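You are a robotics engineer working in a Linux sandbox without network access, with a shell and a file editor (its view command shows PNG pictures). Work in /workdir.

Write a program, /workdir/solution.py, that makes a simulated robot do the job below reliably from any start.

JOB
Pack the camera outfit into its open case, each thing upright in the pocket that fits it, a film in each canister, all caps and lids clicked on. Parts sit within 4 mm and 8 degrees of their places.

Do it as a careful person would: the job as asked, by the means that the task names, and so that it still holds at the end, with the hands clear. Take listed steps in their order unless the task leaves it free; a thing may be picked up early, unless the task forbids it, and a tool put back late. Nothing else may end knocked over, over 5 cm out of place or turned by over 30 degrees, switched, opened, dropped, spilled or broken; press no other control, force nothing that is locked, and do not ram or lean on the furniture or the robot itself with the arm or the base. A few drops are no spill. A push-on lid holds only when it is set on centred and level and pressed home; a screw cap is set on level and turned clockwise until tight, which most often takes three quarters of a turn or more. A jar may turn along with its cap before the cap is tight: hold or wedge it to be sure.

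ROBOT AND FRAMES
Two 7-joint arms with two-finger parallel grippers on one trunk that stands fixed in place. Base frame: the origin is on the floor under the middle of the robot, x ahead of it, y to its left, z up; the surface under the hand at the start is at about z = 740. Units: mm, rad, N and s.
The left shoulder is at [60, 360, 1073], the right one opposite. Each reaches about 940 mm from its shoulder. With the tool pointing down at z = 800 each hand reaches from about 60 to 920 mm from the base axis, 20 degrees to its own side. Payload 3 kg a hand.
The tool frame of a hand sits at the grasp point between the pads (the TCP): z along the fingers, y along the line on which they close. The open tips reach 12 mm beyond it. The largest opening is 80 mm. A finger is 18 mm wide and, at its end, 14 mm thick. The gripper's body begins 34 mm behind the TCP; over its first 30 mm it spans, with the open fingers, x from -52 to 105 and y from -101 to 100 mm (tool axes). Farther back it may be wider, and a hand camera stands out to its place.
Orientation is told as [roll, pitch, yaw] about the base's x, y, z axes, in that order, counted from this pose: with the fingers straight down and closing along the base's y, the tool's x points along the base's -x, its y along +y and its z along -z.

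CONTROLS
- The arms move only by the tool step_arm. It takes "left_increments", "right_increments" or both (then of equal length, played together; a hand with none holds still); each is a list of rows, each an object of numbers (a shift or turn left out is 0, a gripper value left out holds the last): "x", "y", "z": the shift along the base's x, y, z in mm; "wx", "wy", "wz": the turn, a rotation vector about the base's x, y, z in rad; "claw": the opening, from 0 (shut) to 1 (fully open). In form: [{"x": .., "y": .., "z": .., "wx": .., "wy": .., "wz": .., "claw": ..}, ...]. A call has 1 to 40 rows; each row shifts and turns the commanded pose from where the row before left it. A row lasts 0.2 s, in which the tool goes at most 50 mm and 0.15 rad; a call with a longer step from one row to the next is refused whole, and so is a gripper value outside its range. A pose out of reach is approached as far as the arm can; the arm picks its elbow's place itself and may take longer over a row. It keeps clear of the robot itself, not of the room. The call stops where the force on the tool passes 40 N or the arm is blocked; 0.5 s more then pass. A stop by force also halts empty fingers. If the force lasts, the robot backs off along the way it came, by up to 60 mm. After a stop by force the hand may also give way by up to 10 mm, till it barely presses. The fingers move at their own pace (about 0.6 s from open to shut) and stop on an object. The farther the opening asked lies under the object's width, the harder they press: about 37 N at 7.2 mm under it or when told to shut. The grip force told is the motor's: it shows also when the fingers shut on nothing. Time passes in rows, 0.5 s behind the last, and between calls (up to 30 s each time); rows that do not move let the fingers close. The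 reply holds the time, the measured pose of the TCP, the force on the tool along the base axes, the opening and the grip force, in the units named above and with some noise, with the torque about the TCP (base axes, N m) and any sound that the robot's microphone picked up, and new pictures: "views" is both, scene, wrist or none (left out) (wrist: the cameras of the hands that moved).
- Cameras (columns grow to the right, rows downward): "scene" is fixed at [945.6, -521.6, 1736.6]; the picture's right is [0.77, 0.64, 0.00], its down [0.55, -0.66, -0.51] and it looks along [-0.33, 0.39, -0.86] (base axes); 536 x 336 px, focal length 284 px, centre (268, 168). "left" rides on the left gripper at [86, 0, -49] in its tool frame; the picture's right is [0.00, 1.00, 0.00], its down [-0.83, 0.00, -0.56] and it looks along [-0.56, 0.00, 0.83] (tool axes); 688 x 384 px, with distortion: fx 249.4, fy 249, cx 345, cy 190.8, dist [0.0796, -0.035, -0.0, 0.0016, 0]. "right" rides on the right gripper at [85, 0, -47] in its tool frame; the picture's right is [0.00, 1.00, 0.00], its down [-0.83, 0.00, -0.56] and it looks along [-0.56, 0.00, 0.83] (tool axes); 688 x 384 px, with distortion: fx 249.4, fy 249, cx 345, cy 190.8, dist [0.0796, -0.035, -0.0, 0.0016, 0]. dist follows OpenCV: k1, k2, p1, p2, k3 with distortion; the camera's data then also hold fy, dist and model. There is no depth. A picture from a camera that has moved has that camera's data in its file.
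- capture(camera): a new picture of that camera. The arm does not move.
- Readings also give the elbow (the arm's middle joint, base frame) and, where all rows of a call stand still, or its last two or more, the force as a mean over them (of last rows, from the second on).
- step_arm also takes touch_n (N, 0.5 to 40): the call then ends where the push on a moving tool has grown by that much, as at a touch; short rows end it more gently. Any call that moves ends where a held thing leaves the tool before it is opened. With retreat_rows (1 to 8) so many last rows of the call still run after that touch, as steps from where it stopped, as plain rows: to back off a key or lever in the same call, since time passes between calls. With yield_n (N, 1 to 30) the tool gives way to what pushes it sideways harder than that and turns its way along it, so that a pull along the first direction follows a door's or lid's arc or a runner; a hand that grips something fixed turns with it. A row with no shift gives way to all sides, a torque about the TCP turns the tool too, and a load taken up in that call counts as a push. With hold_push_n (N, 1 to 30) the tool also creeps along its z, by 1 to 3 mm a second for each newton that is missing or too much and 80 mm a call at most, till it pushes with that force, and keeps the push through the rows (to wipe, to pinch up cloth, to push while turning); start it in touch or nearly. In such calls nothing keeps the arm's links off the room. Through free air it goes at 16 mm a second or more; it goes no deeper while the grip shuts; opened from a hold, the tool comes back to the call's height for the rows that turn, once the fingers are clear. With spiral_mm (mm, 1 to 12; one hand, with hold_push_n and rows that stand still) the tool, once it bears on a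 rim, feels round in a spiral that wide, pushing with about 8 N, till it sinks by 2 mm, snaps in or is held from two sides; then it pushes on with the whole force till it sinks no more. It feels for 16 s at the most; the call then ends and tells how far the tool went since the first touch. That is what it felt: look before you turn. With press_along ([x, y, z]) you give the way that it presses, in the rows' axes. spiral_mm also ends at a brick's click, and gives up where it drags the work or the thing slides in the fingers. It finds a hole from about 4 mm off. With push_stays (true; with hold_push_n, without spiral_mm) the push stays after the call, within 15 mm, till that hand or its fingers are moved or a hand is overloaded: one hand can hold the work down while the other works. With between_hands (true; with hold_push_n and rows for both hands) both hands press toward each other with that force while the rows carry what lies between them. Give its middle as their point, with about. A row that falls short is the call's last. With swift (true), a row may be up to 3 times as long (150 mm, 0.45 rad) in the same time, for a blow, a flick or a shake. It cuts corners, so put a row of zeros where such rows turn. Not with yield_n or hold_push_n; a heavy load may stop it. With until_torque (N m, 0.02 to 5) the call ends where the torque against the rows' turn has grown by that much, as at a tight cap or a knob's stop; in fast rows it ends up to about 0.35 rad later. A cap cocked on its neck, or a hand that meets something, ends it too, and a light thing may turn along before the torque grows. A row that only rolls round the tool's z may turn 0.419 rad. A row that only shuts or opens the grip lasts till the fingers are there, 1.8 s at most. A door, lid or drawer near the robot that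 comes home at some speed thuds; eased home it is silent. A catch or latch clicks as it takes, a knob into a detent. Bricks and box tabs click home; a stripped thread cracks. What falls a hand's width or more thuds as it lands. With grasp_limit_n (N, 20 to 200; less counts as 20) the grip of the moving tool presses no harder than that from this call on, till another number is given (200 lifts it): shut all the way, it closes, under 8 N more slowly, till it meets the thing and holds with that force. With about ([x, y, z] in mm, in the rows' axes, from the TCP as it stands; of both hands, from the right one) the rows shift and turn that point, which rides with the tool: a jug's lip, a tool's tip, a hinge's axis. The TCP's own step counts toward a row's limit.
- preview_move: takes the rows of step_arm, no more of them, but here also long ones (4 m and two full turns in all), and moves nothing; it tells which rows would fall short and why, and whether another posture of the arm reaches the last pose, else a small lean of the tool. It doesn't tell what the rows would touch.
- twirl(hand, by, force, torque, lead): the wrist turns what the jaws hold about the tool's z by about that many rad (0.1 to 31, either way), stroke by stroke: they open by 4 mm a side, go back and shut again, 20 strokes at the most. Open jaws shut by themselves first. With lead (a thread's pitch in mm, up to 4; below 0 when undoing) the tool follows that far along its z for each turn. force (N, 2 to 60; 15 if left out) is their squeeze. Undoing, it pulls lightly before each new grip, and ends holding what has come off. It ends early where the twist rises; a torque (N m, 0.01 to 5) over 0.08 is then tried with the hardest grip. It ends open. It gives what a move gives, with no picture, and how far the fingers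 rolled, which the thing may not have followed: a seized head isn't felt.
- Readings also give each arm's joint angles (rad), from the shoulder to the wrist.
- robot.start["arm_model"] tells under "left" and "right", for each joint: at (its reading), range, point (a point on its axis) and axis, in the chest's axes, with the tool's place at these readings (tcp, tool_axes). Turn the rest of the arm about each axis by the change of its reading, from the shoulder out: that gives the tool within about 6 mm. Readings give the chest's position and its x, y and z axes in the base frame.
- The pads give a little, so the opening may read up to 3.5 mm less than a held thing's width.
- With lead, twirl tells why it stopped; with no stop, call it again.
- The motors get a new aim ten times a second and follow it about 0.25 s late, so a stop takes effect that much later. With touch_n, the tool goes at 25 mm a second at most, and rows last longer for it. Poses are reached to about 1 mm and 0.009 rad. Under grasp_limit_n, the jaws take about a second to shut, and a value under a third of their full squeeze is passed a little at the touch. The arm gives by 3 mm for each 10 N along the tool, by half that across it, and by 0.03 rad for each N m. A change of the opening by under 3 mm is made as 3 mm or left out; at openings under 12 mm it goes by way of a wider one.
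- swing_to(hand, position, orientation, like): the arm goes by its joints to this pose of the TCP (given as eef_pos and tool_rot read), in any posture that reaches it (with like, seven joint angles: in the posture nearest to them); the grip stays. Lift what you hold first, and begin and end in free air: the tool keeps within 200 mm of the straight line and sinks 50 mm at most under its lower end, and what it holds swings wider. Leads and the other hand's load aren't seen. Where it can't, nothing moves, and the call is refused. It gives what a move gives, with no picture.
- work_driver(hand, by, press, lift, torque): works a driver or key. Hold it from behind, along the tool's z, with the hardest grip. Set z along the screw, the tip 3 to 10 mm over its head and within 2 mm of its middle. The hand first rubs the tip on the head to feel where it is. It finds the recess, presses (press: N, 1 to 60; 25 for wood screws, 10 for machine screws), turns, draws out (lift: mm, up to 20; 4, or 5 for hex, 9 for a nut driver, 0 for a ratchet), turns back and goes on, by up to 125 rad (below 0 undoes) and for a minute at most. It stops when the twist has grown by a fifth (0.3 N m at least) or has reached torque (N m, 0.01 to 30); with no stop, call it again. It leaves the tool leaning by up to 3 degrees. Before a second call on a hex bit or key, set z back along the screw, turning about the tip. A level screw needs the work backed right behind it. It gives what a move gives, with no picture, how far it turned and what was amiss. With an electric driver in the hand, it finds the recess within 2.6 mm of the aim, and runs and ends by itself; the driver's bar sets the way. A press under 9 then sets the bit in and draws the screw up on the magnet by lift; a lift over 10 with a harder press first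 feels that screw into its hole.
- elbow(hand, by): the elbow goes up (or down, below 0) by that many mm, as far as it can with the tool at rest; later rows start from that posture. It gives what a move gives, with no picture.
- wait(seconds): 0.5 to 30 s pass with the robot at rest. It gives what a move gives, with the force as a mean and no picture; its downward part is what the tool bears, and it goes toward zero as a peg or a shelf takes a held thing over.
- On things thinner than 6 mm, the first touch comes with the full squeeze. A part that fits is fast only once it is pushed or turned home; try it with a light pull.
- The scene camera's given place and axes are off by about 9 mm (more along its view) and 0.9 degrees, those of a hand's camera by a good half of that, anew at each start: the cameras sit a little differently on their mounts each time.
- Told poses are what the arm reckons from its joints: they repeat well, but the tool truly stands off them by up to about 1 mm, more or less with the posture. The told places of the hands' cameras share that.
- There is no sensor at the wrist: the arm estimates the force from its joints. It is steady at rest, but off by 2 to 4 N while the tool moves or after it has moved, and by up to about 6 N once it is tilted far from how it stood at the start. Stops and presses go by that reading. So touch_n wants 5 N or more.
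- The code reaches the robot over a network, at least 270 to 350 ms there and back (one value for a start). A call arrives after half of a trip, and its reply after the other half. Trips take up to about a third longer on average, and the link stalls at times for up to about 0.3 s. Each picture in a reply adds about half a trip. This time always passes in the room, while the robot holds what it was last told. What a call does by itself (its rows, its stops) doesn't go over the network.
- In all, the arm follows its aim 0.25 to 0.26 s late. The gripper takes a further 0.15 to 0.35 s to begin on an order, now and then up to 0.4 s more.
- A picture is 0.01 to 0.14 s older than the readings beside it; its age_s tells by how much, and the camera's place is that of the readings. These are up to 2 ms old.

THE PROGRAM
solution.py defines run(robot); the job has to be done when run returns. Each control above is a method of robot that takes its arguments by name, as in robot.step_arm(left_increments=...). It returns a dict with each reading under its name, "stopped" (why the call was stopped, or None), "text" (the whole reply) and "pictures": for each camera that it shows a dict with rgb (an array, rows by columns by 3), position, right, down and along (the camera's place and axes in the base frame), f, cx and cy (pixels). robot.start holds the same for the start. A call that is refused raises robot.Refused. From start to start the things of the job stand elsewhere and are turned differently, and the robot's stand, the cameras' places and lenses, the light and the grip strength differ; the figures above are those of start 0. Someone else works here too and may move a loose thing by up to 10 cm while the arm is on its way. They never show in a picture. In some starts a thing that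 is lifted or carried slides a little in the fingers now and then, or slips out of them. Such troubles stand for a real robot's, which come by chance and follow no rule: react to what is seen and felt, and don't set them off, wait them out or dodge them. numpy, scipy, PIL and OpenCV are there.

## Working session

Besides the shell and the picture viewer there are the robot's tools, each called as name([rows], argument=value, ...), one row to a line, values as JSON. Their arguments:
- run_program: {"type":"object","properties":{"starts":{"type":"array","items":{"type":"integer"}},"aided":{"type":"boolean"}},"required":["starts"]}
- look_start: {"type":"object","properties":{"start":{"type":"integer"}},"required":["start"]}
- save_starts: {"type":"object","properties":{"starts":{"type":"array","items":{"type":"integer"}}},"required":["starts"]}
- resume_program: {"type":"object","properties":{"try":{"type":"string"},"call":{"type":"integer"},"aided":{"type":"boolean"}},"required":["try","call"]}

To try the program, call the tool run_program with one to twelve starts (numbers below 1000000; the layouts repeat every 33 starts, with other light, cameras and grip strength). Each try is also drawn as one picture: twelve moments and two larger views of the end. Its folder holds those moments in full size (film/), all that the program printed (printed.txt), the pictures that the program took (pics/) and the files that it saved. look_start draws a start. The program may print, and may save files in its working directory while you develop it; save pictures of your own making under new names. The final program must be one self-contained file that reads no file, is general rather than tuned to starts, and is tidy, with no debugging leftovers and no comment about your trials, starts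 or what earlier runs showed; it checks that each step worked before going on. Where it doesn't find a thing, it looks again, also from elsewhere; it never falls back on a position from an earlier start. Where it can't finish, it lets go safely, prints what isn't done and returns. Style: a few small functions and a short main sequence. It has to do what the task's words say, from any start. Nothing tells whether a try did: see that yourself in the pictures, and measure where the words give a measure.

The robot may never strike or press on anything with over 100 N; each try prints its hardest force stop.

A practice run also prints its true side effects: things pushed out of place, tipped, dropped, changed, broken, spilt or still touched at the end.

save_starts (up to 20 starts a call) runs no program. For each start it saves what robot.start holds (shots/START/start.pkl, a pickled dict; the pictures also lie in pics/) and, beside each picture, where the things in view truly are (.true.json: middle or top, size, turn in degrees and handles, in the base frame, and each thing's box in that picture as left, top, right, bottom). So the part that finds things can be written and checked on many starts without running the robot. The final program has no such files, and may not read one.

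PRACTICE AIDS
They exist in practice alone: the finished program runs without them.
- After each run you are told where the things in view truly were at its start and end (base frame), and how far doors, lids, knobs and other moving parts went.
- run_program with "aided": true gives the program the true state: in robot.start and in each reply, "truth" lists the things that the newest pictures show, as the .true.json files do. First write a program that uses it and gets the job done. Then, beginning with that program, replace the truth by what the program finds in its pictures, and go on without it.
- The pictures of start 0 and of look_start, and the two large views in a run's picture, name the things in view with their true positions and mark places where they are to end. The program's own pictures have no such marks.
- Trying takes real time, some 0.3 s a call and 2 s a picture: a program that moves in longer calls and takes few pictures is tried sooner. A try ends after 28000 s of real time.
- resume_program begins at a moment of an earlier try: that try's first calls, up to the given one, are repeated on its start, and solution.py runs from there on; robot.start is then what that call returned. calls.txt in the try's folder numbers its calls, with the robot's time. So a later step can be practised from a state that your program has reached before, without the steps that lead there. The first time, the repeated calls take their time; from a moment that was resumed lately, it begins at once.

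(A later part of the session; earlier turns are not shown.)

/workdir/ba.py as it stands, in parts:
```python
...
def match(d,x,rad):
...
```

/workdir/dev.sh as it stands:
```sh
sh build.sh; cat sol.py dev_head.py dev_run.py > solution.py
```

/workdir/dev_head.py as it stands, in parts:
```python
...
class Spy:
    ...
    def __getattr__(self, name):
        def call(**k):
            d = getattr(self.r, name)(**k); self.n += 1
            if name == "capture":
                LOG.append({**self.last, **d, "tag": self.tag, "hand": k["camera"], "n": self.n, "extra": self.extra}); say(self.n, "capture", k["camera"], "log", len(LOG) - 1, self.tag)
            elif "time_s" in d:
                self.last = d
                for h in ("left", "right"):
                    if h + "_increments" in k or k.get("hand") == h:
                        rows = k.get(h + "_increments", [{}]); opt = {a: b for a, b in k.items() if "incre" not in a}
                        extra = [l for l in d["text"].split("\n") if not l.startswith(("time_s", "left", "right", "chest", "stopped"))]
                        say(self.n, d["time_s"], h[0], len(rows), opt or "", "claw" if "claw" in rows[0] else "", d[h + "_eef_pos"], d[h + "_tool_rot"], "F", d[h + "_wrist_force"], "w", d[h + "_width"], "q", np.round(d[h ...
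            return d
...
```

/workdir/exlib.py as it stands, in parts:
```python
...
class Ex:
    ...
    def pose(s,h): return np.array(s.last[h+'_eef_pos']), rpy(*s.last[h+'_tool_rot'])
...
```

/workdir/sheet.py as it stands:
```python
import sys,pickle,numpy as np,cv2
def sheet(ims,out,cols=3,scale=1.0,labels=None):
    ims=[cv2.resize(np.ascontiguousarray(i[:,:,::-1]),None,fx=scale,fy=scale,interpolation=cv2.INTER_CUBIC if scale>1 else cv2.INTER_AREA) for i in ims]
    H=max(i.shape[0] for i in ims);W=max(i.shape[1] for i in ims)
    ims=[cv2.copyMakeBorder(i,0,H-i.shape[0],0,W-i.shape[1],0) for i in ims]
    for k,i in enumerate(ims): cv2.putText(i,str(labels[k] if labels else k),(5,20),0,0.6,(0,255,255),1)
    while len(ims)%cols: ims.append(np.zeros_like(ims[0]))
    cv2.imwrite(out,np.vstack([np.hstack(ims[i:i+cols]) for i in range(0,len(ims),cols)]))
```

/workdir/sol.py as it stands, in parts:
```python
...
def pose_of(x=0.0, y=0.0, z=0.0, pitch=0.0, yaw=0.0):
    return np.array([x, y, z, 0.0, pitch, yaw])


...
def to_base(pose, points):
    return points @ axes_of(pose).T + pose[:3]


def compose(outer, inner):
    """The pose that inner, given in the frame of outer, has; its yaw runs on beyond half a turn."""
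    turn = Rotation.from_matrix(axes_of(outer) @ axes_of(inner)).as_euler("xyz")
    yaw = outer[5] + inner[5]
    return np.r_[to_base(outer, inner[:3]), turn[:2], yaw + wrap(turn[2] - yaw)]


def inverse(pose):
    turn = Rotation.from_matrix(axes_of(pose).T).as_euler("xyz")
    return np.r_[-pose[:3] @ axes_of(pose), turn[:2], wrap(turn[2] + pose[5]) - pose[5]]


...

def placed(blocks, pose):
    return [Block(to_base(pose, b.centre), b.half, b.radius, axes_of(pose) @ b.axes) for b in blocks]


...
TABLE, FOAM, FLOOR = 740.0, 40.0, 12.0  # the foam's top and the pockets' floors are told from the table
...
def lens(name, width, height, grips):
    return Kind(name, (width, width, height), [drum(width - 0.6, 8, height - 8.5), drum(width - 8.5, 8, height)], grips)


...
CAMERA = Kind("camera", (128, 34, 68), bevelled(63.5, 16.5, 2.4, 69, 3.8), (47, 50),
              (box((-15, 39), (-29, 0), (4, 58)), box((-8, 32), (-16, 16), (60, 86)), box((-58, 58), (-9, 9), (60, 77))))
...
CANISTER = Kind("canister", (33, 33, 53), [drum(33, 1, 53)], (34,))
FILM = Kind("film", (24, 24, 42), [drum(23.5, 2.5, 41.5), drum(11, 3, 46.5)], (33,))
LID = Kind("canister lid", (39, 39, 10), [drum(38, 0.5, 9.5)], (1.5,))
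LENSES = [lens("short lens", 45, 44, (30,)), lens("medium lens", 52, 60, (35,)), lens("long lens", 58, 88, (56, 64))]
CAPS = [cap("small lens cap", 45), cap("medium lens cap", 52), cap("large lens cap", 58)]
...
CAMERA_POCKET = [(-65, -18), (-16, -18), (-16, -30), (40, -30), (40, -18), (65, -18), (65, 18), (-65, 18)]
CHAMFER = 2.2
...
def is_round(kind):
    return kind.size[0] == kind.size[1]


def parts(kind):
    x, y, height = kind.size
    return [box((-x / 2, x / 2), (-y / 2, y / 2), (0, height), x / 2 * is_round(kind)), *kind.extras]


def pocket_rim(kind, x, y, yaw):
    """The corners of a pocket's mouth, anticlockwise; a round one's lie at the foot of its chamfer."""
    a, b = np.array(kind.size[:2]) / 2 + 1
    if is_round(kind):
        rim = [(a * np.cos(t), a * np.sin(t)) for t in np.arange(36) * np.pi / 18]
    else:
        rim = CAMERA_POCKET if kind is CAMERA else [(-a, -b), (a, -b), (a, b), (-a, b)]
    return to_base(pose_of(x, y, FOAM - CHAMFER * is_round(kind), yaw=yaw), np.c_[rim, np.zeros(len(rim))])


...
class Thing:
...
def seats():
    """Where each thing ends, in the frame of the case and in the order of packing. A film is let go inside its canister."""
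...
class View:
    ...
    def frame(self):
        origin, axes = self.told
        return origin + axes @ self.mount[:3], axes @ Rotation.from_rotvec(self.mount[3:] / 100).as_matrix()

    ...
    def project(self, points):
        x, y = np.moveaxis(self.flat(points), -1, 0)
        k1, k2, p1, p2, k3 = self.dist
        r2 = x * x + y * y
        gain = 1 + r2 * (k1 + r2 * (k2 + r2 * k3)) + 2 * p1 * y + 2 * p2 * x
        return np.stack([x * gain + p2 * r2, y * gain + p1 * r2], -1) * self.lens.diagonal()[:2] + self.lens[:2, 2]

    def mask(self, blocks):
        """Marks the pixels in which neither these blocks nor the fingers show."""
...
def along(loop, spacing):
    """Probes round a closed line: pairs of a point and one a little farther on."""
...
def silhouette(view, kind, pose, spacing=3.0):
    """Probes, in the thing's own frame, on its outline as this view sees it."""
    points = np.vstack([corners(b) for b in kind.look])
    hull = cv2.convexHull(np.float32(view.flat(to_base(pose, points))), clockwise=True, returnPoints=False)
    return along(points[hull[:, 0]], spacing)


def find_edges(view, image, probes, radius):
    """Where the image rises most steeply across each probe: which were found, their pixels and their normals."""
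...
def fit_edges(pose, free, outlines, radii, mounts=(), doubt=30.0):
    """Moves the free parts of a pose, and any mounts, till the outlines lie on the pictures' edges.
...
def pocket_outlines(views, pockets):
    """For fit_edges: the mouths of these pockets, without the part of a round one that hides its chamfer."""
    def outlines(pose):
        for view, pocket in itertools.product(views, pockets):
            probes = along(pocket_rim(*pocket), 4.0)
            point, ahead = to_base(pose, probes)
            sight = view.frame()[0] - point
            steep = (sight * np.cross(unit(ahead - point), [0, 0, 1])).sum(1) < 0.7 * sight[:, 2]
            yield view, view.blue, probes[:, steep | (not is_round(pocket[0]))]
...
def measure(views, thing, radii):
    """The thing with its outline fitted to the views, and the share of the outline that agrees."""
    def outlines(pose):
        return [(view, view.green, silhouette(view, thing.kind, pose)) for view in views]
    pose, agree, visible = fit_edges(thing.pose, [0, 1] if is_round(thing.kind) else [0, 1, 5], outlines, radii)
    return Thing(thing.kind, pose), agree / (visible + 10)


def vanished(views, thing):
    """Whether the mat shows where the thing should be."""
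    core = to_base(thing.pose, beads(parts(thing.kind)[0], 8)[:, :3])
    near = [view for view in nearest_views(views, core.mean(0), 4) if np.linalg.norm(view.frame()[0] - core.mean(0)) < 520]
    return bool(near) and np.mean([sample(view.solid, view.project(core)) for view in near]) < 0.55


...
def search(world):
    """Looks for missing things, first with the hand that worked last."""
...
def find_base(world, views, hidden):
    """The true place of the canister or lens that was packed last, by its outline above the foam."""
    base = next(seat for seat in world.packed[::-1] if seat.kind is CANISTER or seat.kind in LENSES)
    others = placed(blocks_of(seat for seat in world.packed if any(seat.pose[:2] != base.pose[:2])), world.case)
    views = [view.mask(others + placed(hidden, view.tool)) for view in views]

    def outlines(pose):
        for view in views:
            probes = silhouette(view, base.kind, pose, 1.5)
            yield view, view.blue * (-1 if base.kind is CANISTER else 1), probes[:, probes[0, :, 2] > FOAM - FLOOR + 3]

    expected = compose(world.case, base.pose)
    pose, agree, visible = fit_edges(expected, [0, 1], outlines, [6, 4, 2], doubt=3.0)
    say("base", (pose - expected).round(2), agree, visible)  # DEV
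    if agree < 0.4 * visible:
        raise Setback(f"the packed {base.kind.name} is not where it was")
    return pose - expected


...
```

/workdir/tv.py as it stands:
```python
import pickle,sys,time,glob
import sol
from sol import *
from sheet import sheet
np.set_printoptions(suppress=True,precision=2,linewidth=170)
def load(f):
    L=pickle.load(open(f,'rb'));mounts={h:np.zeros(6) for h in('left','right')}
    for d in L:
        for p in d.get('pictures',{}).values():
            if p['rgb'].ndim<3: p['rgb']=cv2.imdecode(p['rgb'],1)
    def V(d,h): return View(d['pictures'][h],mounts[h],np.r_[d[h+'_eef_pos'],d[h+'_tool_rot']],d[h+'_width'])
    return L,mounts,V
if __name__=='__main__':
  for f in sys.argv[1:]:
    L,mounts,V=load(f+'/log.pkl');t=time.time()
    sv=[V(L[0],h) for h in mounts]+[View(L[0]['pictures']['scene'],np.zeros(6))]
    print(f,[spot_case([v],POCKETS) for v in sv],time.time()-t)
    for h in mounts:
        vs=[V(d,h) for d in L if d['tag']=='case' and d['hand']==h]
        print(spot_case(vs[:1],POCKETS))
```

View /workdir/view/a.png

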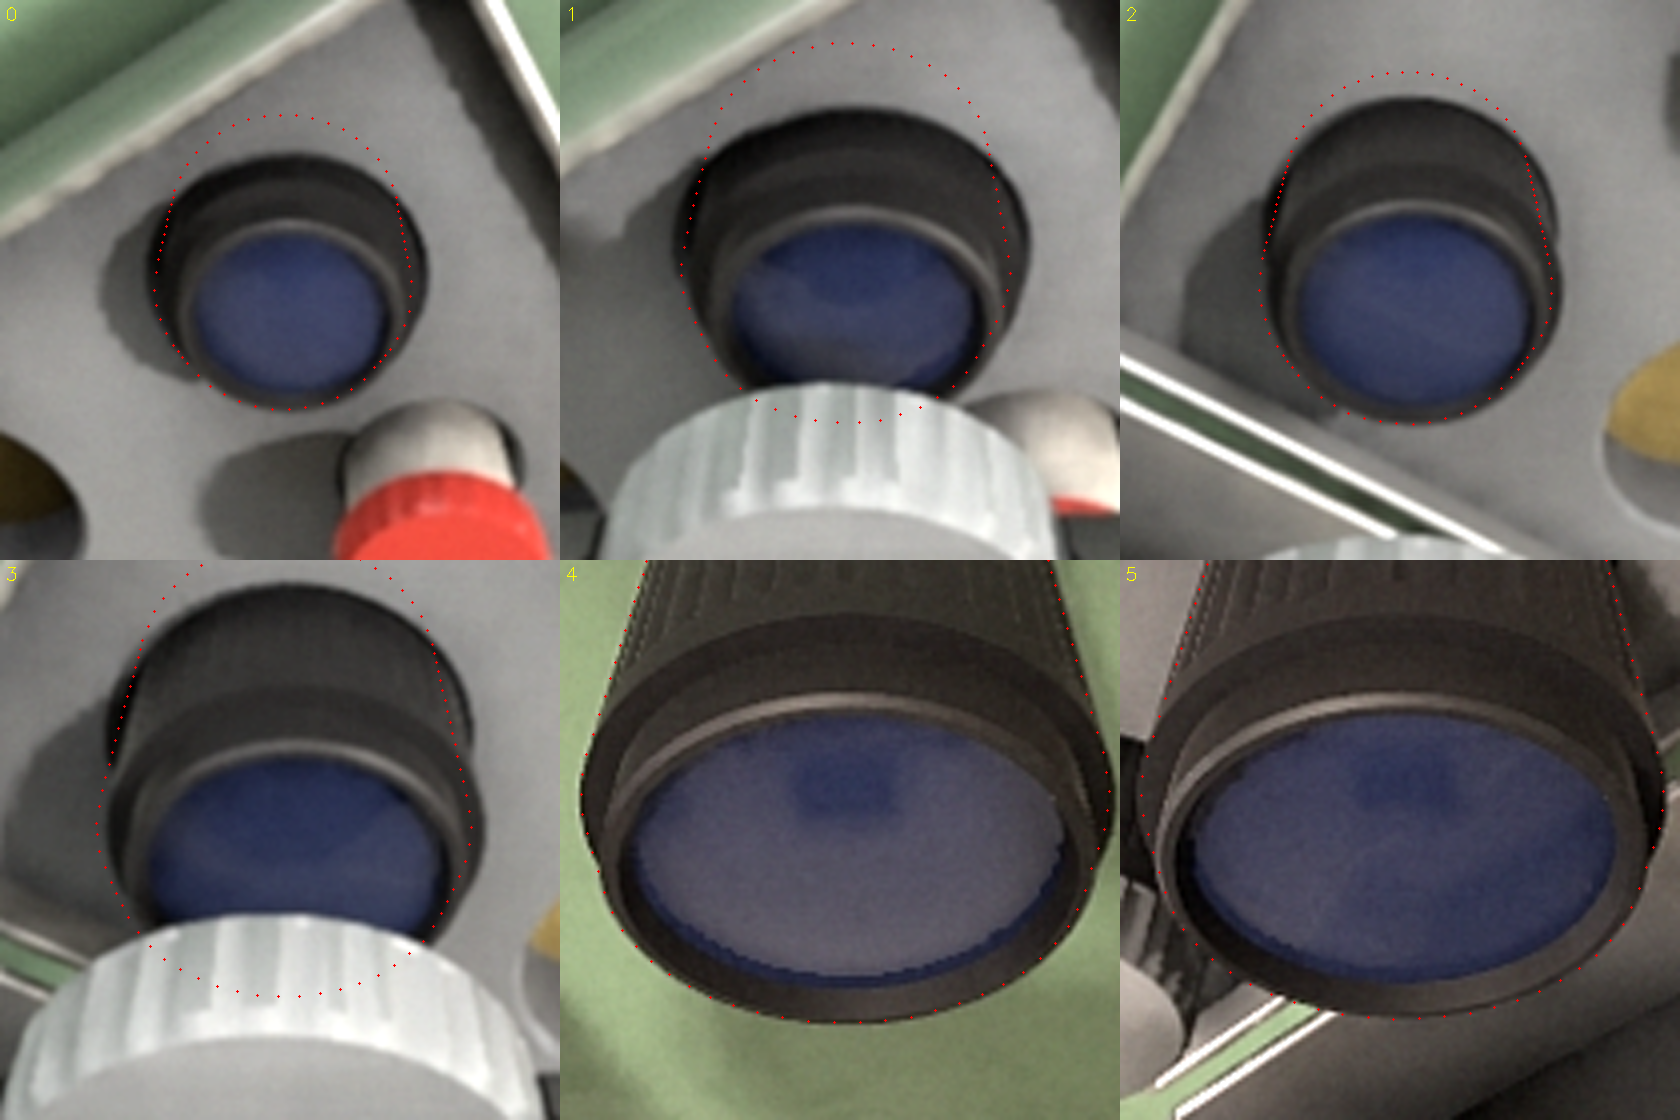

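```bash
cd /workdir; cat > t1.py <<'E'
from tv import *
L,m,V=load('runs/013_start8/log.pkl')
def ring(v,p,r,h,depth):
    t=np.arange(48)*np.pi/24;pr=along(np.c_[r*np.cos(t),r*np.sin(t),np.full(48,h)],2.)
    far=to_base(p,pr[0])[:,:2]-p[:2];far=far@(p[:2]-v.frame()[0][:2])>0
    pr[:,far,2]-=depth
    return pr
for d in L:
  if d['tag'].split(':')[0] in('hover','shut') and d['tag'].endswith('lens'):
    e=d['extra'];h=d['hand'];m[h][:]=e['mounts'][h];v=V(d,h).mask([]);k=[k for k in LENSES if k.name==e['thing'][0]][0]
    t,s=measure([v],Thing(k,e['thing'][1]),[5,3,2]);best=[]
    img=v.rgb[...,0]-v.rgb[...,2]
    r0=k.size[0]/2-6.5;x=np.array([r0,3.])
    for it in range(3):
        seen,found,edges,n=find_edges(v,img,to_base(t.pose,ring(v,t.pose,x[0],k.size[2],x[1])),4)
        pr=ring(v,t.pose,x[0],k.size[2],1)[0][found];r1=x[0]
        f=lambda x:((v.project(to_base(t.pose,np.c_[pr[:,:2]*x[0]/r1,k.size[2]+(pr[:,2]-k.size[2])*x[1]]))-edges[found])*n[found]).sum(1)
        o=least_squares(f,x,loss='cauchy',f_scale=.5);x=o.x
    print(d['tag'],k.size[0]/2-x[0],x[1],found.sum(),seen.sum(),np.abs(o.fun).mean())
E
python t1.py
```

```text
hover:short lens 5.876230625387947 3.0449007883270354 52 52 0.39546577883697254
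shut:short lens 5.879268476114923 3.0789562406688256 34 43 0.38665501747906666
hover:medium lens 5.95812923491728 3.036393938790635 61 63 0.4336994750854503
shut:medium lens 6.324368230673308 2.675736950915226 29 34 0.5184652560203684
hover:long lens 5.975581290933221 3.1406743259110685 72 72 0.5171528816207542
shut:long lens 7.963299563794386 3.0 14 17 0.3736501904052388
```

```bash
cd /workdir; python - <<'E'
p='/workdir/src/h_handle.py';s=open(p).read()
a=s.index("    def outlines(pose):\n        for view in views:");b=s.index("    expected = compose")
s=s[:a].rstrip()+"\n"+s[b:]
s=s.replace("fit_edges(expected, [0, 1], outlines,","fit_edges(expected, [0, 1], top_outlines(views, base.kind),").replace(", by its outline above the foam","")
open(p,'w').write(s)
p='/workdir/src/c_find.py';s=open(p).read()
s=s.replace('''def vanished(''','''def top_outlines(views, kind):
    """For fit_edges: a packed canister's white part above the foam, or the blue glass that lies 3 mm deep in a lens."""
    def outlines(pose):
        for view in views:
            if kind is CANISTER:
                probes = silhouette(view, kind, pose, 1.5)
                yield view, -view.blue, probes[:, probes[0, :, 2] > FOAM - FLOOR + 3]
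            else:
                probes = along(circle(kind.size[0] / 2 - 6, kind.size[2]), 2.0)
                far = (to_base(pose, probes[0]) - pose[:3])[:, :2] @ (pose[:3] - view.frame()[0])[:2] > 0
                yield view, view.rgb[..., 0] - view.blue, probes - np.outer(far, [0, 0, 3])
    return outlines


def vanished(''')
open(p,'w').write(s)
p='/workdir/src/a_shapes.py';s=open(p).read()
s=s.replace('''def placed(''','''def circle(radius, height):
    angles = np.arange(36) * np.pi / 18
    return np.c_[radius * np.cos(angles), radius * np.sin(angles), np.full(36, height)]


def placed(''')
s=s.replace('''    if is_round(kind):
        rim = [(a * np.cos(t), a * np.sin(t)) for t in np.arange(36) * np.pi / 18]
    else:
        rim = CAMERA_POCKET if kind is CAMERA else [(-a, -b), (a, -b), (a, b), (-a, b)]
    return to_base(pose_of(x, y, FOAM - CHAMFER * is_round(kind), yaw=yaw), np.c_[rim, np.zeros(len(rim))])''','''    rim = CAMERA_POCKET if kind is CAMERA else [(-a, -b), (a, -b), (a, b), (-a, b)]
    return to_base(pose_of(x, y, FOAM, yaw=yaw), circle(a, -CHAMFER) if is_round(kind) else np.c_[rim, np.zeros(len(rim))])''')
open(p,'w').write(s)
E
sh dev.sh; cat > t2.py <<'E'
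from tv import *
import sol
sol.say=print
L,m,V=load('runs/013_start8/log.pkl')
S=[d for d in L if d['tag'].startswith('seat') and ('cap' in d['tag'])]
class W: pass
for a,b in zip(S[::2],S[1::2]):
    e=a['extra'];h=a['hand'];m[h][:]=e['mounts'][h];w=W();w.case=e['case'];w.packed=list(seats())[:e['packed']]
    k=[k for k in [FILM,LID,*CAPS] if k.name==e['holds'][h][0]][0];held=placed(parts(k),inverse(e['holds'][h][1]))
    print(a['tag'],compose(w.case,w.packed[-1].pose))
    for vs in ([a],[b],[a,b]): find_base(w,[V(d,h) for d in vs],held)
E
python t2.py
```

```text
seat:small lens cap [608.24 -51.41 752.04   0.     0.     0.  ]
base [-1.31  0.47  0.    0.    0.    0.  ] 32 37
base [-1.3   0.51  0.    0.    0.    0.  ] 21 22
base [-1.31  0.49  0.    0.    0.    0.  ] 53 59
seat:medium lens cap [699.11 -40.66 753.4    0.     0.     0.  ]
base [-0.92  1.65  0.    0.    0.    0.  ] 50 63
base [-0.8   1.34  0.    0.    0.    0.  ] 20 30
base [-0.82  1.47  0.    0.    0.    0.  ] 71 93
```

run_program(starts=[4,18,19,0,23,12], aided=true)

```text
start 4: the program ran to its end; ended at 934 s after 537 calls; force stops 0; side effects: none; picture: runs/014_start4/film.png
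truly, at the start (base frame, mm): film camera middle [619.0, 430.0, 783.0], turned -70.0 degrees; light meter middle [832.0, 305.0, 776.0], turned -14.0 degrees; flash unit middle [429.0, 356.0, 781.0], turned -86.0 degrees; short lens middle [671.0, 568.0, 762.0], turned 130.0 degrees; medium lens middle [747.0, 462.0, 770.0], turned 142.0 degrees; long lens middle [749.0, 332.0, 784.0], turned -144.0 degrees; film canister middle [591.0, -184.0, 766.0], turned 50.0 degrees; film roll middle [370.0, -212.0, 763.0], turned -69.0 degrees; film canister middle [667.0, -453.0, 766.0], turned -132.0 degrees; film roll middle [709.0, -211.0, 763.0], turned 42.0 degrees; film canister middle [657.0, -154.0, 766.0], turned -87.0 degrees; film roll middle [389.0, -309.0, 763.0], turned -39.0 degrees; small lens cap middle [734.0, -411.0, 746.0], turned 89.0 degrees; medium lens cap middle [477.0, -281.0, 746.0], turned -31.0 degrees; large lens cap middle [369.0, -108.0, 746.0], turned -14.0 degrees; canister lid middle [849.0, -241.0, 745.0], turned 69.0 degrees
truly, at the end (base frame, mm): film camera middle [702.0, 173.0, 795.0], turned -90.0 degrees; light meter middle [610.0, 225.0, 788.0], turned -90.0 degrees; flash unit middle [609.0, 165.0, 793.0], turned -90.0 degrees; short lens middle [610.0, -51.0, 774.0], turned 84.0 degrees; medium lens middle [702.0, -40.0, 782.0], turned 119.0 degrees; long lens middle [702.0, 49.0, 796.0], turned -142.0 degrees; film canister middle [608.0, 53.0, 778.0], turned 71.0 degrees; film canister middle [610.0, 3.0, 778.0], turned -97.0 degrees; film canister middle [610.0, 104.0, 778.0], turned -67.0 degrees; small lens cap middle [610.0, -51.0, 794.0], turned 124.0 degrees; medium lens cap middle [702.0, -40.0, 810.0], turned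 -31.0 degrees; large lens cap middle [702.0, 49.0, 838.0], turned -34.0 degrees; canister lid middle [610.0, 104.0, 804.0], turned 35.0 degrees; canister lid middle [608.0, 53.0, 804.0], turned 48.0 degrees; canister lid middle [610.0, 3.0, 804.0], turned -128.0 degrees
setback: the large lens cap did not go home
setback: the left hand has no way to [707. 201. 853.]
not packed: []

start 18: the program ran to its end; ended at 918 s after 523 calls; force stops 1, the hardest at 44 N; side effects: outfit camera is still touched; picture: runs/014_start18/film.png
truly, at the start (base frame, mm): film camera middle [662.0, 369.0, 783.0], turned 89.0 degrees; light meter middle [703.0, 506.0, 776.0], turned -48.0 degrees; flash unit middle [896.0, 466.0, 781.0], turned -94.0 degrees; short lens middle [425.0, 184.0, 762.0], turned -134.0 degrees; medium lens middle [514.0, 456.0, 770.0], turned -42.0 degrees; long lens middle [433.0, 295.0, 784.0], turned -103.0 degrees; film canister middle [732.0, -189.0, 766.0], turned 40.0 degrees; film roll middle [491.0, 163.0, 763.0], turned -153.0 degrees; film canister middle [897.0, -350.0, 766.0], turned -27.0 degrees; film roll middle [476.0, -24.0, 763.0], turned -96.0 degrees; film canister middle [541.0, -317.0, 766.0], turned -126.0 degrees; film roll middle [623.0, -385.0, 763.0], turned 36.0 degrees; small lens cap middle [374.0, -281.0, 746.0], turned 88.0 degrees; medium lens cap middle [520.0, -135.0, 746.0], turned -177.0 degrees; large lens cap middle [621.0, -286.0, 746.0], turned 57.0 degrees; canister lid middle [363.0, -134.0, 745.0], turned -102.0 degrees
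truly, at the end (base frame, mm): film camera middle [702.0, 171.0, 851.0], turned -91.0 degrees; light meter middle [703.0, 506.0, 776.0], turned -48.0 degrees; flash unit middle [896.0, 466.0, 781.0], turned -94.0 degrees; short lens middle [610.0, -52.0, 774.0], turned -135.0 degrees; medium lens middle [702.0, -40.0, 782.0], turned -77.0 degrees; long lens middle [702.0, 49.0, 796.0], turned -115.0 degrees; film canister middle [609.0, 103.0, 778.0], turned -84.0 degrees; film canister middle [609.0, 4.0, 778.0], turned -104.0 degrees; small lens cap middle [610.0, -52.0, 794.0], turned 109.0 degrees; medium lens cap middle [702.0, -40.0, 810.0], turned 161.0 degrees; large lens cap middle [702.0, 49.0, 838.0], turned 68.0 degrees; canister lid middle [609.0, 103.0, 804.0], turned -98.0 degrees; canister lid middle [610.0, 53.0, 804.0], turned 21.0 degrees; canister lid middle [609.0, 4.0, 804.0], turned 12.0 degrees; camera case middle [640.0, 85.0, 765.0], turned -90.0 degrees; camera case lid middle [821.0, 85.0, 882.0], turned to 100.0 degrees (shut 0.0, open 100.0)
truly, parts that move: camera case lid turns from 0 (shut) to 100 (open) degrees: 100 at the start, 100 to 100 on the way, 100 at the end
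setback: the camera is not where it was
setback: the camera did not go home
~~~~~~^^^^^^^^^^^^^^^^^^^^^^^^^^^^^^^^^^^^^^^^^^^^^^^^^^^^^^^^^^^^^^^^^^^^^^^^^^^^^^^^^^
  File "solution.py", line 845, in set_down
    arm.travel(goal + UP, world.blocks())
    ~~~~~~~~~~^^^^^^^^^^^^^^^^^^^^^^^^^^^
  File "solution.py", line 680, in travel
    raise Setback(f"the {self.side} hand has no way to {goal[:3].round()}")
<run_path>.Setback: the left hand has no way to [682. 337. 839.]

start 19: the program ran to its end; ended at 1171 s after 633 calls; force stops 2, the hardest at 40 N; side effects: outfit camera is still touched; picture: runs/014_start19/film.png
truly, at the start (base frame, mm): film camera middle [514.0, 626.0, 783.0], turned 61.0 degrees; light meter middle [509.0, 372.0, 776.0], turned 63.0 degrees; flash unit middle [730.0, 513.0, 781.0], turned -79.0 degrees; short lens middle [404.0, 272.0, 762.0], turned 40.0 degrees; medium lens middle [590.0, 381.0, 770.0], turned -99.0 degrees; long lens middle [882.0, 372.0, 784.0], turned -18.0 degrees; film canister middle [855.0, -228.0, 766.0], turned -132.0 degrees; film roll middle [763.0, -204.0, 763.0], turned 145.0 degrees; film canister middle [818.0, -327.0, 766.0], turned 169.0 degrees; film roll middle [662.0, -144.0, 763.0], turned -24.0 degrees; film canister middle [398.0, -164.0, 766.0], turned -109.0 degrees; film roll middle [592.0, -406.0, 763.0], turned -123.0 degrees; small lens cap middle [588.0, -207.0, 746.0], turned -5.0 degrees; medium lens cap middle [437.0, 174.0, 746.0], turned -11.0 degrees; large lens cap middle [407.0, -51.0, 746.0], turned 13.0 degrees; canister lid middle [756.0, -103.0, 745.0], turned 125.0 degrees
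truly, at the end (base frame, mm): film camera middle [655.0, 367.0, 789.0], turned -18.0 degrees; light meter middle [509.0, 372.0, 776.0], turned 63.0 degrees; flash unit middle [730.0, 513.0, 781.0], turned -79.0 degrees; medium lens middle [581.0, -24.0, 782.0], turned -97.0 degrees; film canister middle [490.0, 118.0, 778.0], turned -156.0 degrees; medium lens cap middle [581.0, -24.0, 810.0], turned 6.0 degrees; canister lid middle [490.0, 118.0, 804.0], turned 156.0 degrees; camera case lid middle [622.0, 101.0, 901.0], turned to 56.6 degrees (shut 0.0, open 100.0); camera case middle [521.0, 101.0, 765.0], turned -90.0 degrees
truly, parts that move: camera case lid turns from 0 (shut) to 100 (open) degrees: 56.6 at the start, 56.6 to 56.6 on the way, 56.6 at the end
setback: the case did not slide
setback: the case did not slide
setback: the medium lens is not where it was
setback: the left hand has no way to [595. 230. 852.]
setback: the camera did not go home
olution.py", line 1063, in recover
    set_down(world, arm, next(free_spots(world, thing, grip, list(grips(arm.kind, [0])), [])))
    ~~~~~~~~^^^^^^^^^^^^^^^^^^^^^^^^^^^^^^^^^^^^^^^^^^^^^^^^^^^^^^^^^^^^^^^^^^^^^^^^^^^^^^^^^^
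  File "solution.py", line 848, in set_down
    raise Setback(f"the {thing.kind.name} met something above the mat")
<run_path>.Setback: the camera met something above the mat

start 0: the program did not end by itself; ended at 23522 s after 11279 calls; force stops 0; side effects: outfit camera is still touched; picture: runs/014_start0/film.png
truly, at the start (base frame, mm): film camera middle [574.0, 295.0, 783.0], turned 81.0 degrees; light meter middle [832.0, 178.0, 776.0], turned 89.0 degrees; flash unit middle [707.0, 277.0, 781.0], turned 169.0 degrees; short lens middle [428.0, 434.0, 762.0], turned 89.0 degrees; medium lens middle [679.0, 447.0, 770.0], turned -86.0 degrees; long lens middle [352.0, 264.0, 784.0], turned -75.0 degrees; film canister middle [949.0, -346.0, 766.0], turned 102.0 degrees; film roll middle [734.0, -278.0, 763.0], turned -74.0 degrees; film canister middle [843.0, -228.0, 766.0], turned 138.0 degrees; film roll middle [656.0, -502.0, 763.0], turned -86.0 degrees; film canister middle [679.0, -417.0, 766.0], turned -1.0 degrees; film roll middle [583.0, -321.0, 763.0], turned 85.0 degrees; small lens cap middle [760.0, -509.0, 746.0], turned 171.0 degrees; medium lens cap middle [592.0, -256.0, 746.0], turned -144.0 degrees; large lens cap middle [456.0, -496.0, 746.0], turned -157.0 degrees; canister lid middle [448.0, -359.0, 745.0], turned 87.0 degrees
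truly, at the end (base frame, mm): film camera middle [569.0, 299.0, 824.0], turned 82.0 degrees; light meter middle [832.0, 178.0, 776.0], turned 89.0 degrees; flash unit middle [707.0, 277.0, 781.0], turned 169.0 degrees; short lens middle [439.0, -152.0, 774.0], turned 55.0 degrees; medium lens middle [530.0, -141.0, 782.0], turned -110.0 degrees; long lens middle [532.0, -52.0, 796.0], turned -122.0 degrees; film canister middle [439.0, -97.0, 778.0], turned 45.0 degrees; small lens cap middle [439.0, -152.0, 794.0], turned -142.0 degrees; medium lens cap middle [530.0, -141.0, 810.0], turned -179.0 degrees; large lens cap middle [532.0, -52.0, 838.0], turned -123.0 degrees; canister lid middle [439.0, -48.0, 804.0], turned 122.0 degrees; canister lid middle [439.0, -97.0, 804.0], turned -36.0 degrees; canister lid middle [440.0, 1.0, 804.0], turned -109.0 degrees; camera case lid middle [652.0, -17.0, 882.0], turned to 100.0 degrees (shut 0.0, open 100.0); camera case middle [470.0, -16.0, 765.0], turned -90.0 degrees
truly, parts that move: camera case lid turns from 0 (shut) to 100 (open) degrees: 100 at the start, 100 to 100 on the way, 100 at the end
setback: the case is not where it was
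setback: the canister lid did not go home

start 23: the program ran to its end; ended at 469 s after 251 calls; force stops 1, the hardest at 40 N; side effects: none; picture: runs/014_start23/film.png
truly, at the start (base frame, mm): film camera middle [608.0, 442.0, 783.0], turned -139.0 degrees; light meter middle [771.0, 362.0, 776.0], turned -20.0 degrees; flash unit middle [612.0, 639.0, 781.0], turned 172.0 degrees; short lens middle [452.0, 219.0, 762.0], turned 159.0 degrees; medium lens middle [479.0, 447.0, 770.0], turned 114.0 degrees; long lens middle [770.0, 593.0, 784.0], turned -49.0 degrees; film canister middle [823.0, -58.0, 766.0], turned 128.0 degrees; film roll middle [463.0, -189.0, 763.0], turned 171.0 degrees; film canister middle [791.0, -166.0, 766.0], turned -50.0 degrees; film roll middle [712.0, -375.0, 763.0], turned -124.0 degrees; film canister middle [405.0, -310.0, 766.0], turned -12.0 degrees; film roll middle [717.0, -146.0, 763.0], turned 18.0 degrees; small lens cap middle [515.0, -275.0, 746.0], turned -150.0 degrees; medium lens cap middle [676.0, -289.0, 746.0], turned -74.0 degrees; large lens cap middle [466.0, -45.0, 746.0], turned 133.0 degrees; canister lid middle [861.0, -133.0, 745.0], turned -136.0 degrees
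truly, at the end (base frame, mm): film camera middle [612.0, 450.0, 783.0], turned -174.0 degrees; light meter middle [771.0, 362.0, 776.0], turned -20.0 degrees; flash unit middle [612.0, 639.0, 781.0], turned 172.0 degrees; short lens middle [517.0, -131.0, 762.0], turned 125.0 degrees; medium lens middle [479.0, 447.0, 770.0], turned 114.0 degrees; long lens middle [770.0, 593.0, 784.0], turned -49.0 degrees; film canister middle [823.0, -58.0, 767.0], turned 129.0 degrees; film roll middle [463.0, -189.0, 763.0], turned 171.0 degrees; film canister middle [791.0, -166.0, 766.0], turned -50.0 degrees; film roll middle [712.0, -375.0, 763.0], turned -124.0 degrees; film canister middle [405.0, -310.0, 766.0], turned -12.0 degrees; film roll middle [717.0, -146.0, 763.0], turned 18.0 degrees; small lens cap middle [515.0, -275.0, 746.0], turned -150.0 degrees; medium lens cap middle [676.0, -289.0, 746.0], turned -74.0 degrees; large lens cap middle [421.0, -106.0, 746.0], turned 133.0 degrees; canister lid middle [861.0, -133.0, 745.0], turned -136.0 degrees
setback: the case did not slide
setback: the case is not where it was
setback: the case is not where it was
setback: the case is not where it was
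setback: the case is not where it was
setback: the case is not where it was
setback: the case is not where it was
setback: the case is not where it was
.slid[0])])
    ~~~~~^^^^^^^^^^^^^^^^^^^^^^^^^^^^^^^^^^^^^^^^^^^^^^^^^^^^^^^^^^^^^^^^^^^^^^^^^^^^^^^^^^^^^^^^
  File "solution.py", line 994, in slide
    track_case(world, [arm.look() for arm in arms])
    ~~~~~~~~~~^^^^^^^^^^^^^^^^^^^^^^^^^^^^^^^^^^^^^
  File "solution.py", line 769, in track_case
    raise Setback("the case is not where it was")
<run_path>.Setback: the case is not where it was

start 12: the program ran to its end; ended at 940 s after 498 calls; force stops 0; side effects: none; picture: runs/014_start12/film.png
truly, at the start (base frame, mm): film camera middle [814.0, 460.0, 783.0], turned -175.0 degrees; light meter middle [667.0, 333.0, 776.0], turned 115.0 degrees; flash unit middle [444.0, 123.0, 781.0], turned -88.0 degrees; short lens middle [790.0, 286.0, 762.0], turned 97.0 degrees; medium lens middle [645.0, 475.0, 770.0], turned -75.0 degrees; long lens middle [885.0, 246.0, 784.0], turned 31.0 degrees; film canister middle [712.0, -394.0, 766.0], turned 105.0 degrees; film roll middle [563.0, -347.0, 763.0], turned 3.0 degrees; film canister middle [731.0, -272.0, 766.0], turned -81.0 degrees; film roll middle [768.0, -342.0, 763.0], turned 150.0 degrees; film canister middle [547.0, -244.0, 766.0], turned -16.0 degrees; film roll middle [641.0, -328.0, 763.0], turned 11.0 degrees; small lens cap middle [448.0, -340.0, 746.0], turned 39.0 degrees; medium lens cap middle [658.0, -210.0, 746.0], turned 87.0 degrees; large lens cap middle [564.0, -438.0, 746.0], turned -73.0 degrees; canister lid middle [347.0, -125.0, 745.0], turned 170.0 degrees
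truly, at the end (base frame, mm): film camera middle [814.0, 460.0, 783.0], turned -175.0 degrees; light meter middle [667.0, 333.0, 776.0], turned 115.0 degrees; flash unit middle [444.0, 347.0, 781.0], turned -90.0 degrees; short lens middle [790.0, 286.0, 762.0], turned 97.0 degrees; medium lens middle [645.0, 475.0, 770.0], turned -75.0 degrees; long lens middle [885.0, 246.0, 784.0], turned 31.0 degrees; film canister middle [618.0, 56.0, 778.0], turned 170.0 degrees; film canister middle [618.0, -45.0, 778.0], turned -44.0 degrees; film canister middle [616.0, 4.0, 778.0], turned 22.0 degrees; film roll middle [617.0, 55.0, 779.0], turned 63.0 degrees; small lens cap middle [448.0, -340.0, 746.0], turned 39.0 degrees; medium lens cap middle [658.0, -210.0, 746.0], turned 87.0 degrees; large lens cap middle [564.0, -438.0, 746.0], turned -73.0 degrees; canister lid middle [616.0, 4.0, 804.0], turned -162.0 degrees; canister lid middle [618.0, -45.0, 804.0], turned 73.0 degrees; canister lid middle [446.0, -160.0, 745.0], turned -11.0 degrees
setback: the case is not where it was
setback: the case is not where it was
setback: the right hand did not get to [ 780. -204.  796.]
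setback: the canister lid did not go home
setback: the canister lid did not go home
setback: the canister lid did not go home
setback: the canister lid did not go home
setback: the canister lid did not go home
not packed: ['canister lid', 'short lens', 'small lens cap', 'medium lens', 'medium lens cap', 'long lens', 'large lens cap', 'camera', 'flash unit', 'light meter']
```

```bash
cd /workdir; du -sh runs/014*; for s in 4 18 19 0 23 12; do tail -1 runs/014_start$s/trace.txt | cut -c1-100; done; cat > tr.py <<'E'
import re,sys
f=sys.argv[1];L=open('runs/%s/trace.txt'%f).read().split('\n')
def show(l,n=210):
    l=re.sub(r' elb \[[^\]]*\]','',l)
    if 'q' not in sys.argv: l=re.sub(r' q \[[^\]]*\]','',l)
    l=l.replace("{'touch_n': 7}",'T').replace(", 'press_along': [0, 0, -1]",'').replace('the force on the tool changed by as much as was asked','touch').replace('; the commanded pose','')
    print(l[:n+(200 if 'spiral' in l else 0)])
mode=sys.argv[2]
if mode=='s':   # lines before setbacks
    k=int(sys.argv[3]);m=int(sys.argv[4]) if len(sys.argv)>4 and sys.argv[4].isdigit() else 3
    for i in [i for i,l in enumerate(L) if l.startswith('SETBACK')][:m]:
        for l in L[max(i-k,0):i+1]: show(l)
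        print()
elif mode=='g':
    for l in L:
        if re.search(sys.argv[3],l): show(l)
else:
    a,b=int(sys.argv[2]),int(sys.argv[3]);on=False
    for l in L:
        m=re.match(r'(\d+) ',l)
        if m: on=a<=int(m[1])<=b
        if on: show(l)
E
python tr.py 014_start0 g 'SLIDE|ASIDE|SETBACK|track' | head -34; python tr.py 014_start0 s 12 1
```

```text
702M	runs/014_start0
63M	runs/014_start12
74M	runs/014_start18
68M	runs/014_start19
30M	runs/014_start23
72M	runs/014_start4
real 1232.6290490627289 cpu 65.255742961
real 1180.0671725273132 cpu 60.09148986
real 1584.7750182151794 cpu 81.413150814
11278 23521.7 l 5   [558.5, 271.7, 839.6] [0.0, 0.0, 1.421] F [0.4, 0.0, -5.4] w 34.0 q [0.48, 0.31,
real 538.7490372657776 cpu 56.210187816
real 1530.2385382652283 cpu 65.206438476
SLIDE ['canister', 'light meter'] [-180.    0.] ['canister lid']
ASIDE canister lid [ 475. -187.] [ 468. -252.] right 0.0 6.0
track [-0.148 -0.38   0.501  0.     0.     0.004] 216 233
track [-1.809 -0.292 -0.743  0.     0.    -0.004] 57 236
SETBACK the case is not where it was
track [11.321 -0.062 -0.068  0.     0.    -0.007] 110 133
track [ 0.424 -0.144 -0.889  0.     0.    -0.002] 151 178
ASIDE canister [ 948. -346.] [ 804. -396.] right 0.7 6.0
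track [-0.203  0.437  0.084  0.     0.    -0.001] 94 117
SETBACK the canister lid did not go home
track [-1.053 -1.143  0.523  0.     0.     0.001] 44 54
track [ 0.547  0.46   0.711  0.     0.    -0.009] 62 77
track [ 0.239 -0.16  -0.549  0.     0.     0.005] 60 61
ASIDE camera [567. 296.] [564. 300.] left 0.0 6.0
ASIDE camera [564. 300.] [564. 300.] left 0.0 6.0
ASIDE camera [564. 300.] [564. 300.] left 0.0 6.0
ASIDE camera [564. 300.] [564. 300.] left 0.0 6.0
ASIDE camera [564. 300.] [564. 300.] left 0.0 6.0
ASIDE camera [564. 300.] [564. 300.] left 0.0 6.0
ASIDE camera [564. 300.] [564. 300.] left 0.0 6.0
ASIDE camera [564. 300.] [564. 300.] left 0.0 6.0
ASIDE camera [564. 300.] [564. 300.] left 0.0 6.0
ASIDE camera [564. 300.] [564. 300.] left 0.0 6.0
ASIDE camera [564. 300.] [564. 300.] left 0.0 6.0
ASIDE camera [564. 300.] [564. 300.] left 0.0 6.0
ASIDE camera [564. 300.] [564. 300.] left 0.0 6.0
ASIDE camera [564. 300.] [564. 300.] left 0.0 6.0
ASIDE camera [564. 300.] [564. 300.] left 0.0 6.0
ASIDE camera [564. 300.] [564. 300.] left 0.0 6.0
ASIDE camera [564. 300.] [564. 300.] left 0.0 6.0
ASIDE camera [564. 300.] [564. 300.] left 0.0 6.0
ASIDE camera [564. 300.] [564. 300.] left 0.0 6.0
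ASIDE camera [564. 300.] [564. 300.] left 0.0 6.0
ASIDE camera [564. 300.] [564. 300.] left 0.0 6.0
91 184.1 r 1   [657.1, -187.3, 836.2] [-0.004, -0.009, 0.002] F [-1.6, -0.2, -0.5] w 19.6  
92 186.9 r 10 T  [657.0, -186.4, 796.7] [-0.004, -0.009, 0.002] F [-1.6, 0.0, 0.6] w 19.6  
93 188.3 r 1  claw [657.2, -189.5, 796.8] [0.002, -0.002, 0.0] F [-2.4, -4.0, 1.1] w 3.8  
94 192.9 l 19   [476.4, 157.4, 792.5] [0.002, 0.003, -0.004] F [1.6, 5.3, 2.6] w 3.8  
94 192.9 r 19   [475.9, -190.0, 792.4] [0.0, 0.006, -0.002] F [0.3, -6.9, -2.8] w 3.8  
95 194.1 l 1  claw [476.3, 155.2, 795.3] [0.002, 0.002, -0.004] F [0.3, 0.6, 1.7] w 19.9  
96 195.7 l 4   [475.8, 154.1, 834.0] [0.003, 0.002, -0.004] F [-0.7, -0.9, 2.4] w 19.9  
97 197.3 r 1  claw [475.0, -189.9, 792.6] [-0.002, 0.005, -0.005] F [-0.6, 0.0, 0.7] w 19.9  
98 199.1 r 5   [476.1, -187.5, 836.2] [-0.007, 0.0, 0.003] F [-0.2, 0.2, 1.4] w 19.9  
99 capture left log 38 slide:
100 capture right log 39 slide:
track [-1.809 -0.292 -0.743  0.     0.    -0.004] 57 236
SETBACK the case is not where it was
Traceback (most recent call last):
  File "/workdir/tr.py", line 16, in <module>
    if re.search(sys.argv[3],l): show(l)
                                 ~~~~^^^
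  File "/workdir/tr.py", line 7, in show
    print(l[:n+(200 if 'spiral' in l else 0)])
    ~~~~~^^^^^^^^^^^^^^^^^^^^^^^^^^^^^^^^^^^^^
BrokenPipeError: [Errno 32] Broken pipe
```

```bash
cd /workdir; rm -rf runs/014_start0/pics runs/014_start0/film; python - <<'E'
p='/workdir/dev_head.py';s=open(p).read()
s=s.replace("            d = getattr(self.r, name)(**k); self.n += 1\n","            if self.n > 1000: raise SystemError('too many calls')\n            d = getattr(self.r, name)(**k); self.n += 1\n")
open(p,'w').write(s)
E
python tr.py 014_start19 s 14 1;python tr.py 014_start19 g 'SLIDE|SETBACK'; python tr.py 014_start23 s 7 1; python tr.py 014_start23 g 'SLIDE|ASIDE' | head
```

```text
134 263.3 l 4   [599.7, 238.8, 836.3] [0.0, -0.004, 0.009] F [0.9, 0.0, -1.3] w 19.5  
135 264.4 r 1  claw [489.3, -589.0, 1030.6] [-0.002, 0.003, 0.005] F [0.0, 0.1, 0.5] w 20.0  
136 268.4 r 12   [601.3, -105.6, 837.0] [0.0, 0.003, 0.003] F [0.3, -1.0, -0.9] w 20.0  
137 capture left log 45 slide:
138 capture right log 46 slide:
track [0.511 0.3   0.307 0.    0.    0.006] 149 211
139 270.7 l 1   [600.0, 238.3, 835.8] [-0.002, 0.0, 0.003] F [1.4, -1.0, -0.4] w 19.5  
140 273.5 l 10 T  [599.6, 238.5, 796.1] [-0.002, 0.0, 0.003] F [0.4, -0.6, 0.4] w 19.5  
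141 274.9 l 1  claw [599.4, 240.0, 795.9] [-0.002, 0.0, 0.005] F [0.5, 2.1, 0.8] w 3.9  
142 276.7 r 1   [602.9, -103.9, 836.1] [0.0, 0.003, 0.014] F [0.0, -0.9, -0.4] w 20.0  
143 279.8 r 11 T  [602.4, -104.2, 797.1] [-0.002, 0.003, 0.014] F [0.9, 1.0, 0.6] w 20.0  
144 281.2 r 1  claw [602.6, -108.4, 796.9] [-0.005, 0.003, 0.007] F [-0.7, -7.4, 1.4] w 3.9  
145 282.5 l 7   [598.8, 247.2, 794.3] [0.004, 0.003, 0.007] F [-1.8, 6.0, 0.3] w 3.9 stopped in row 3 (right hand): the force on the tool passed its limit at 40 N (the readings are from after the ['stops so far
145 282.5 r 7   [603.3, -101.0, 795.5] [-0.002, 0.009, 0.007] F [0.3, 6.7, -0.6] w 3.9 stopped in row 3 (right hand): the force on the tool passed its limit at 40 N (the readings are from after the ['stops so f
SETBACK the case did not slide

SLIDE ['long lens'] [-60. -70.] ['medium lens cap', 'canister lid']
SETBACK the case did not slide
SLIDE ['canister lid'] [-60.  70.] ['large lens cap', 'medium lens cap']
SETBACK the case did not slide
SETBACK the medium lens is not where it was
SETBACK the left hand has no way to [595. 230. 852.]
SETBACK the camera did not go home
136 273.7 r 1   [657.5, -37.7, 836.1] [0.0, 0.0, -0.007] F [-1.9, -0.7, 1.2] w 19.8  
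137 276.8 r 11 T  [657.5, -38.0, 796.3] [0.0, 0.0, -0.007] F [-0.9, -1.1, 0.8] w 19.8  
138 278.2 r 1  claw [657.6, -40.5, 796.3] [-0.003, 0.002, -0.004] F [-3.9, -6.3, 1.1] w 4.0  
139 281.2 l 11   [559.8, 307.4, 793.0] [0.002, 0.0, -0.003] F [5.9, 3.8, 0.6] w 4.0  
139 281.2 r 11   [557.2, -41.4, 792.1] [-0.002, 0.002, -0.007] F [0.5, -7.1, -1.9] w 4.0  
140 282.8 l 8   [558.2, 325.1, 793.2] [-0.002, 0.002, -0.005] F [-1.5, 6.1, -0.1] w 4.0 stopped in row 4 (left hand): the force on the tool passed its limit at 40 N (the readings are from after the  ['stops so 
140 282.8 r 8   [556.2, -23.8, 792.0] [-0.002, 0.009, -0.007] F [0.6, 4.7, 1.2] w 4.0 stopped in row 4 (left hand): the force on the tool passed its limit at 40 N (the readings are from after the  ['stops so fa
SETBACK the case did not slide

SLIDE ['canister'] [-100.   70.] ['canister lid', 'short lens', 'camera', 'large lens cap']
ASIDE canister lid [465. 138.] [348. 132.] left 0.0 6.0
ASIDE short lens [452. 219.] [372.  36.] left 0.0 6.0
ASIDE camera [612. 437.] [612. 444.] left 0.0 6.0
ASIDE large lens cap [466. -45.] [ 420. -108.] right 0.0 6.0
SLIDE ['canister'] [-100.    0.] ['canister lid', 'short lens']
ASIDE canister lid [348. 132.] [ 348. -180.] left 0.0 6.0
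ASIDE short lens [372.  36.] [ 516. -132.] left 0.0 6.0
SLIDE ['canister'] [-100.    0.] []
SLIDE ['canister'] [-100.    0.] []
```

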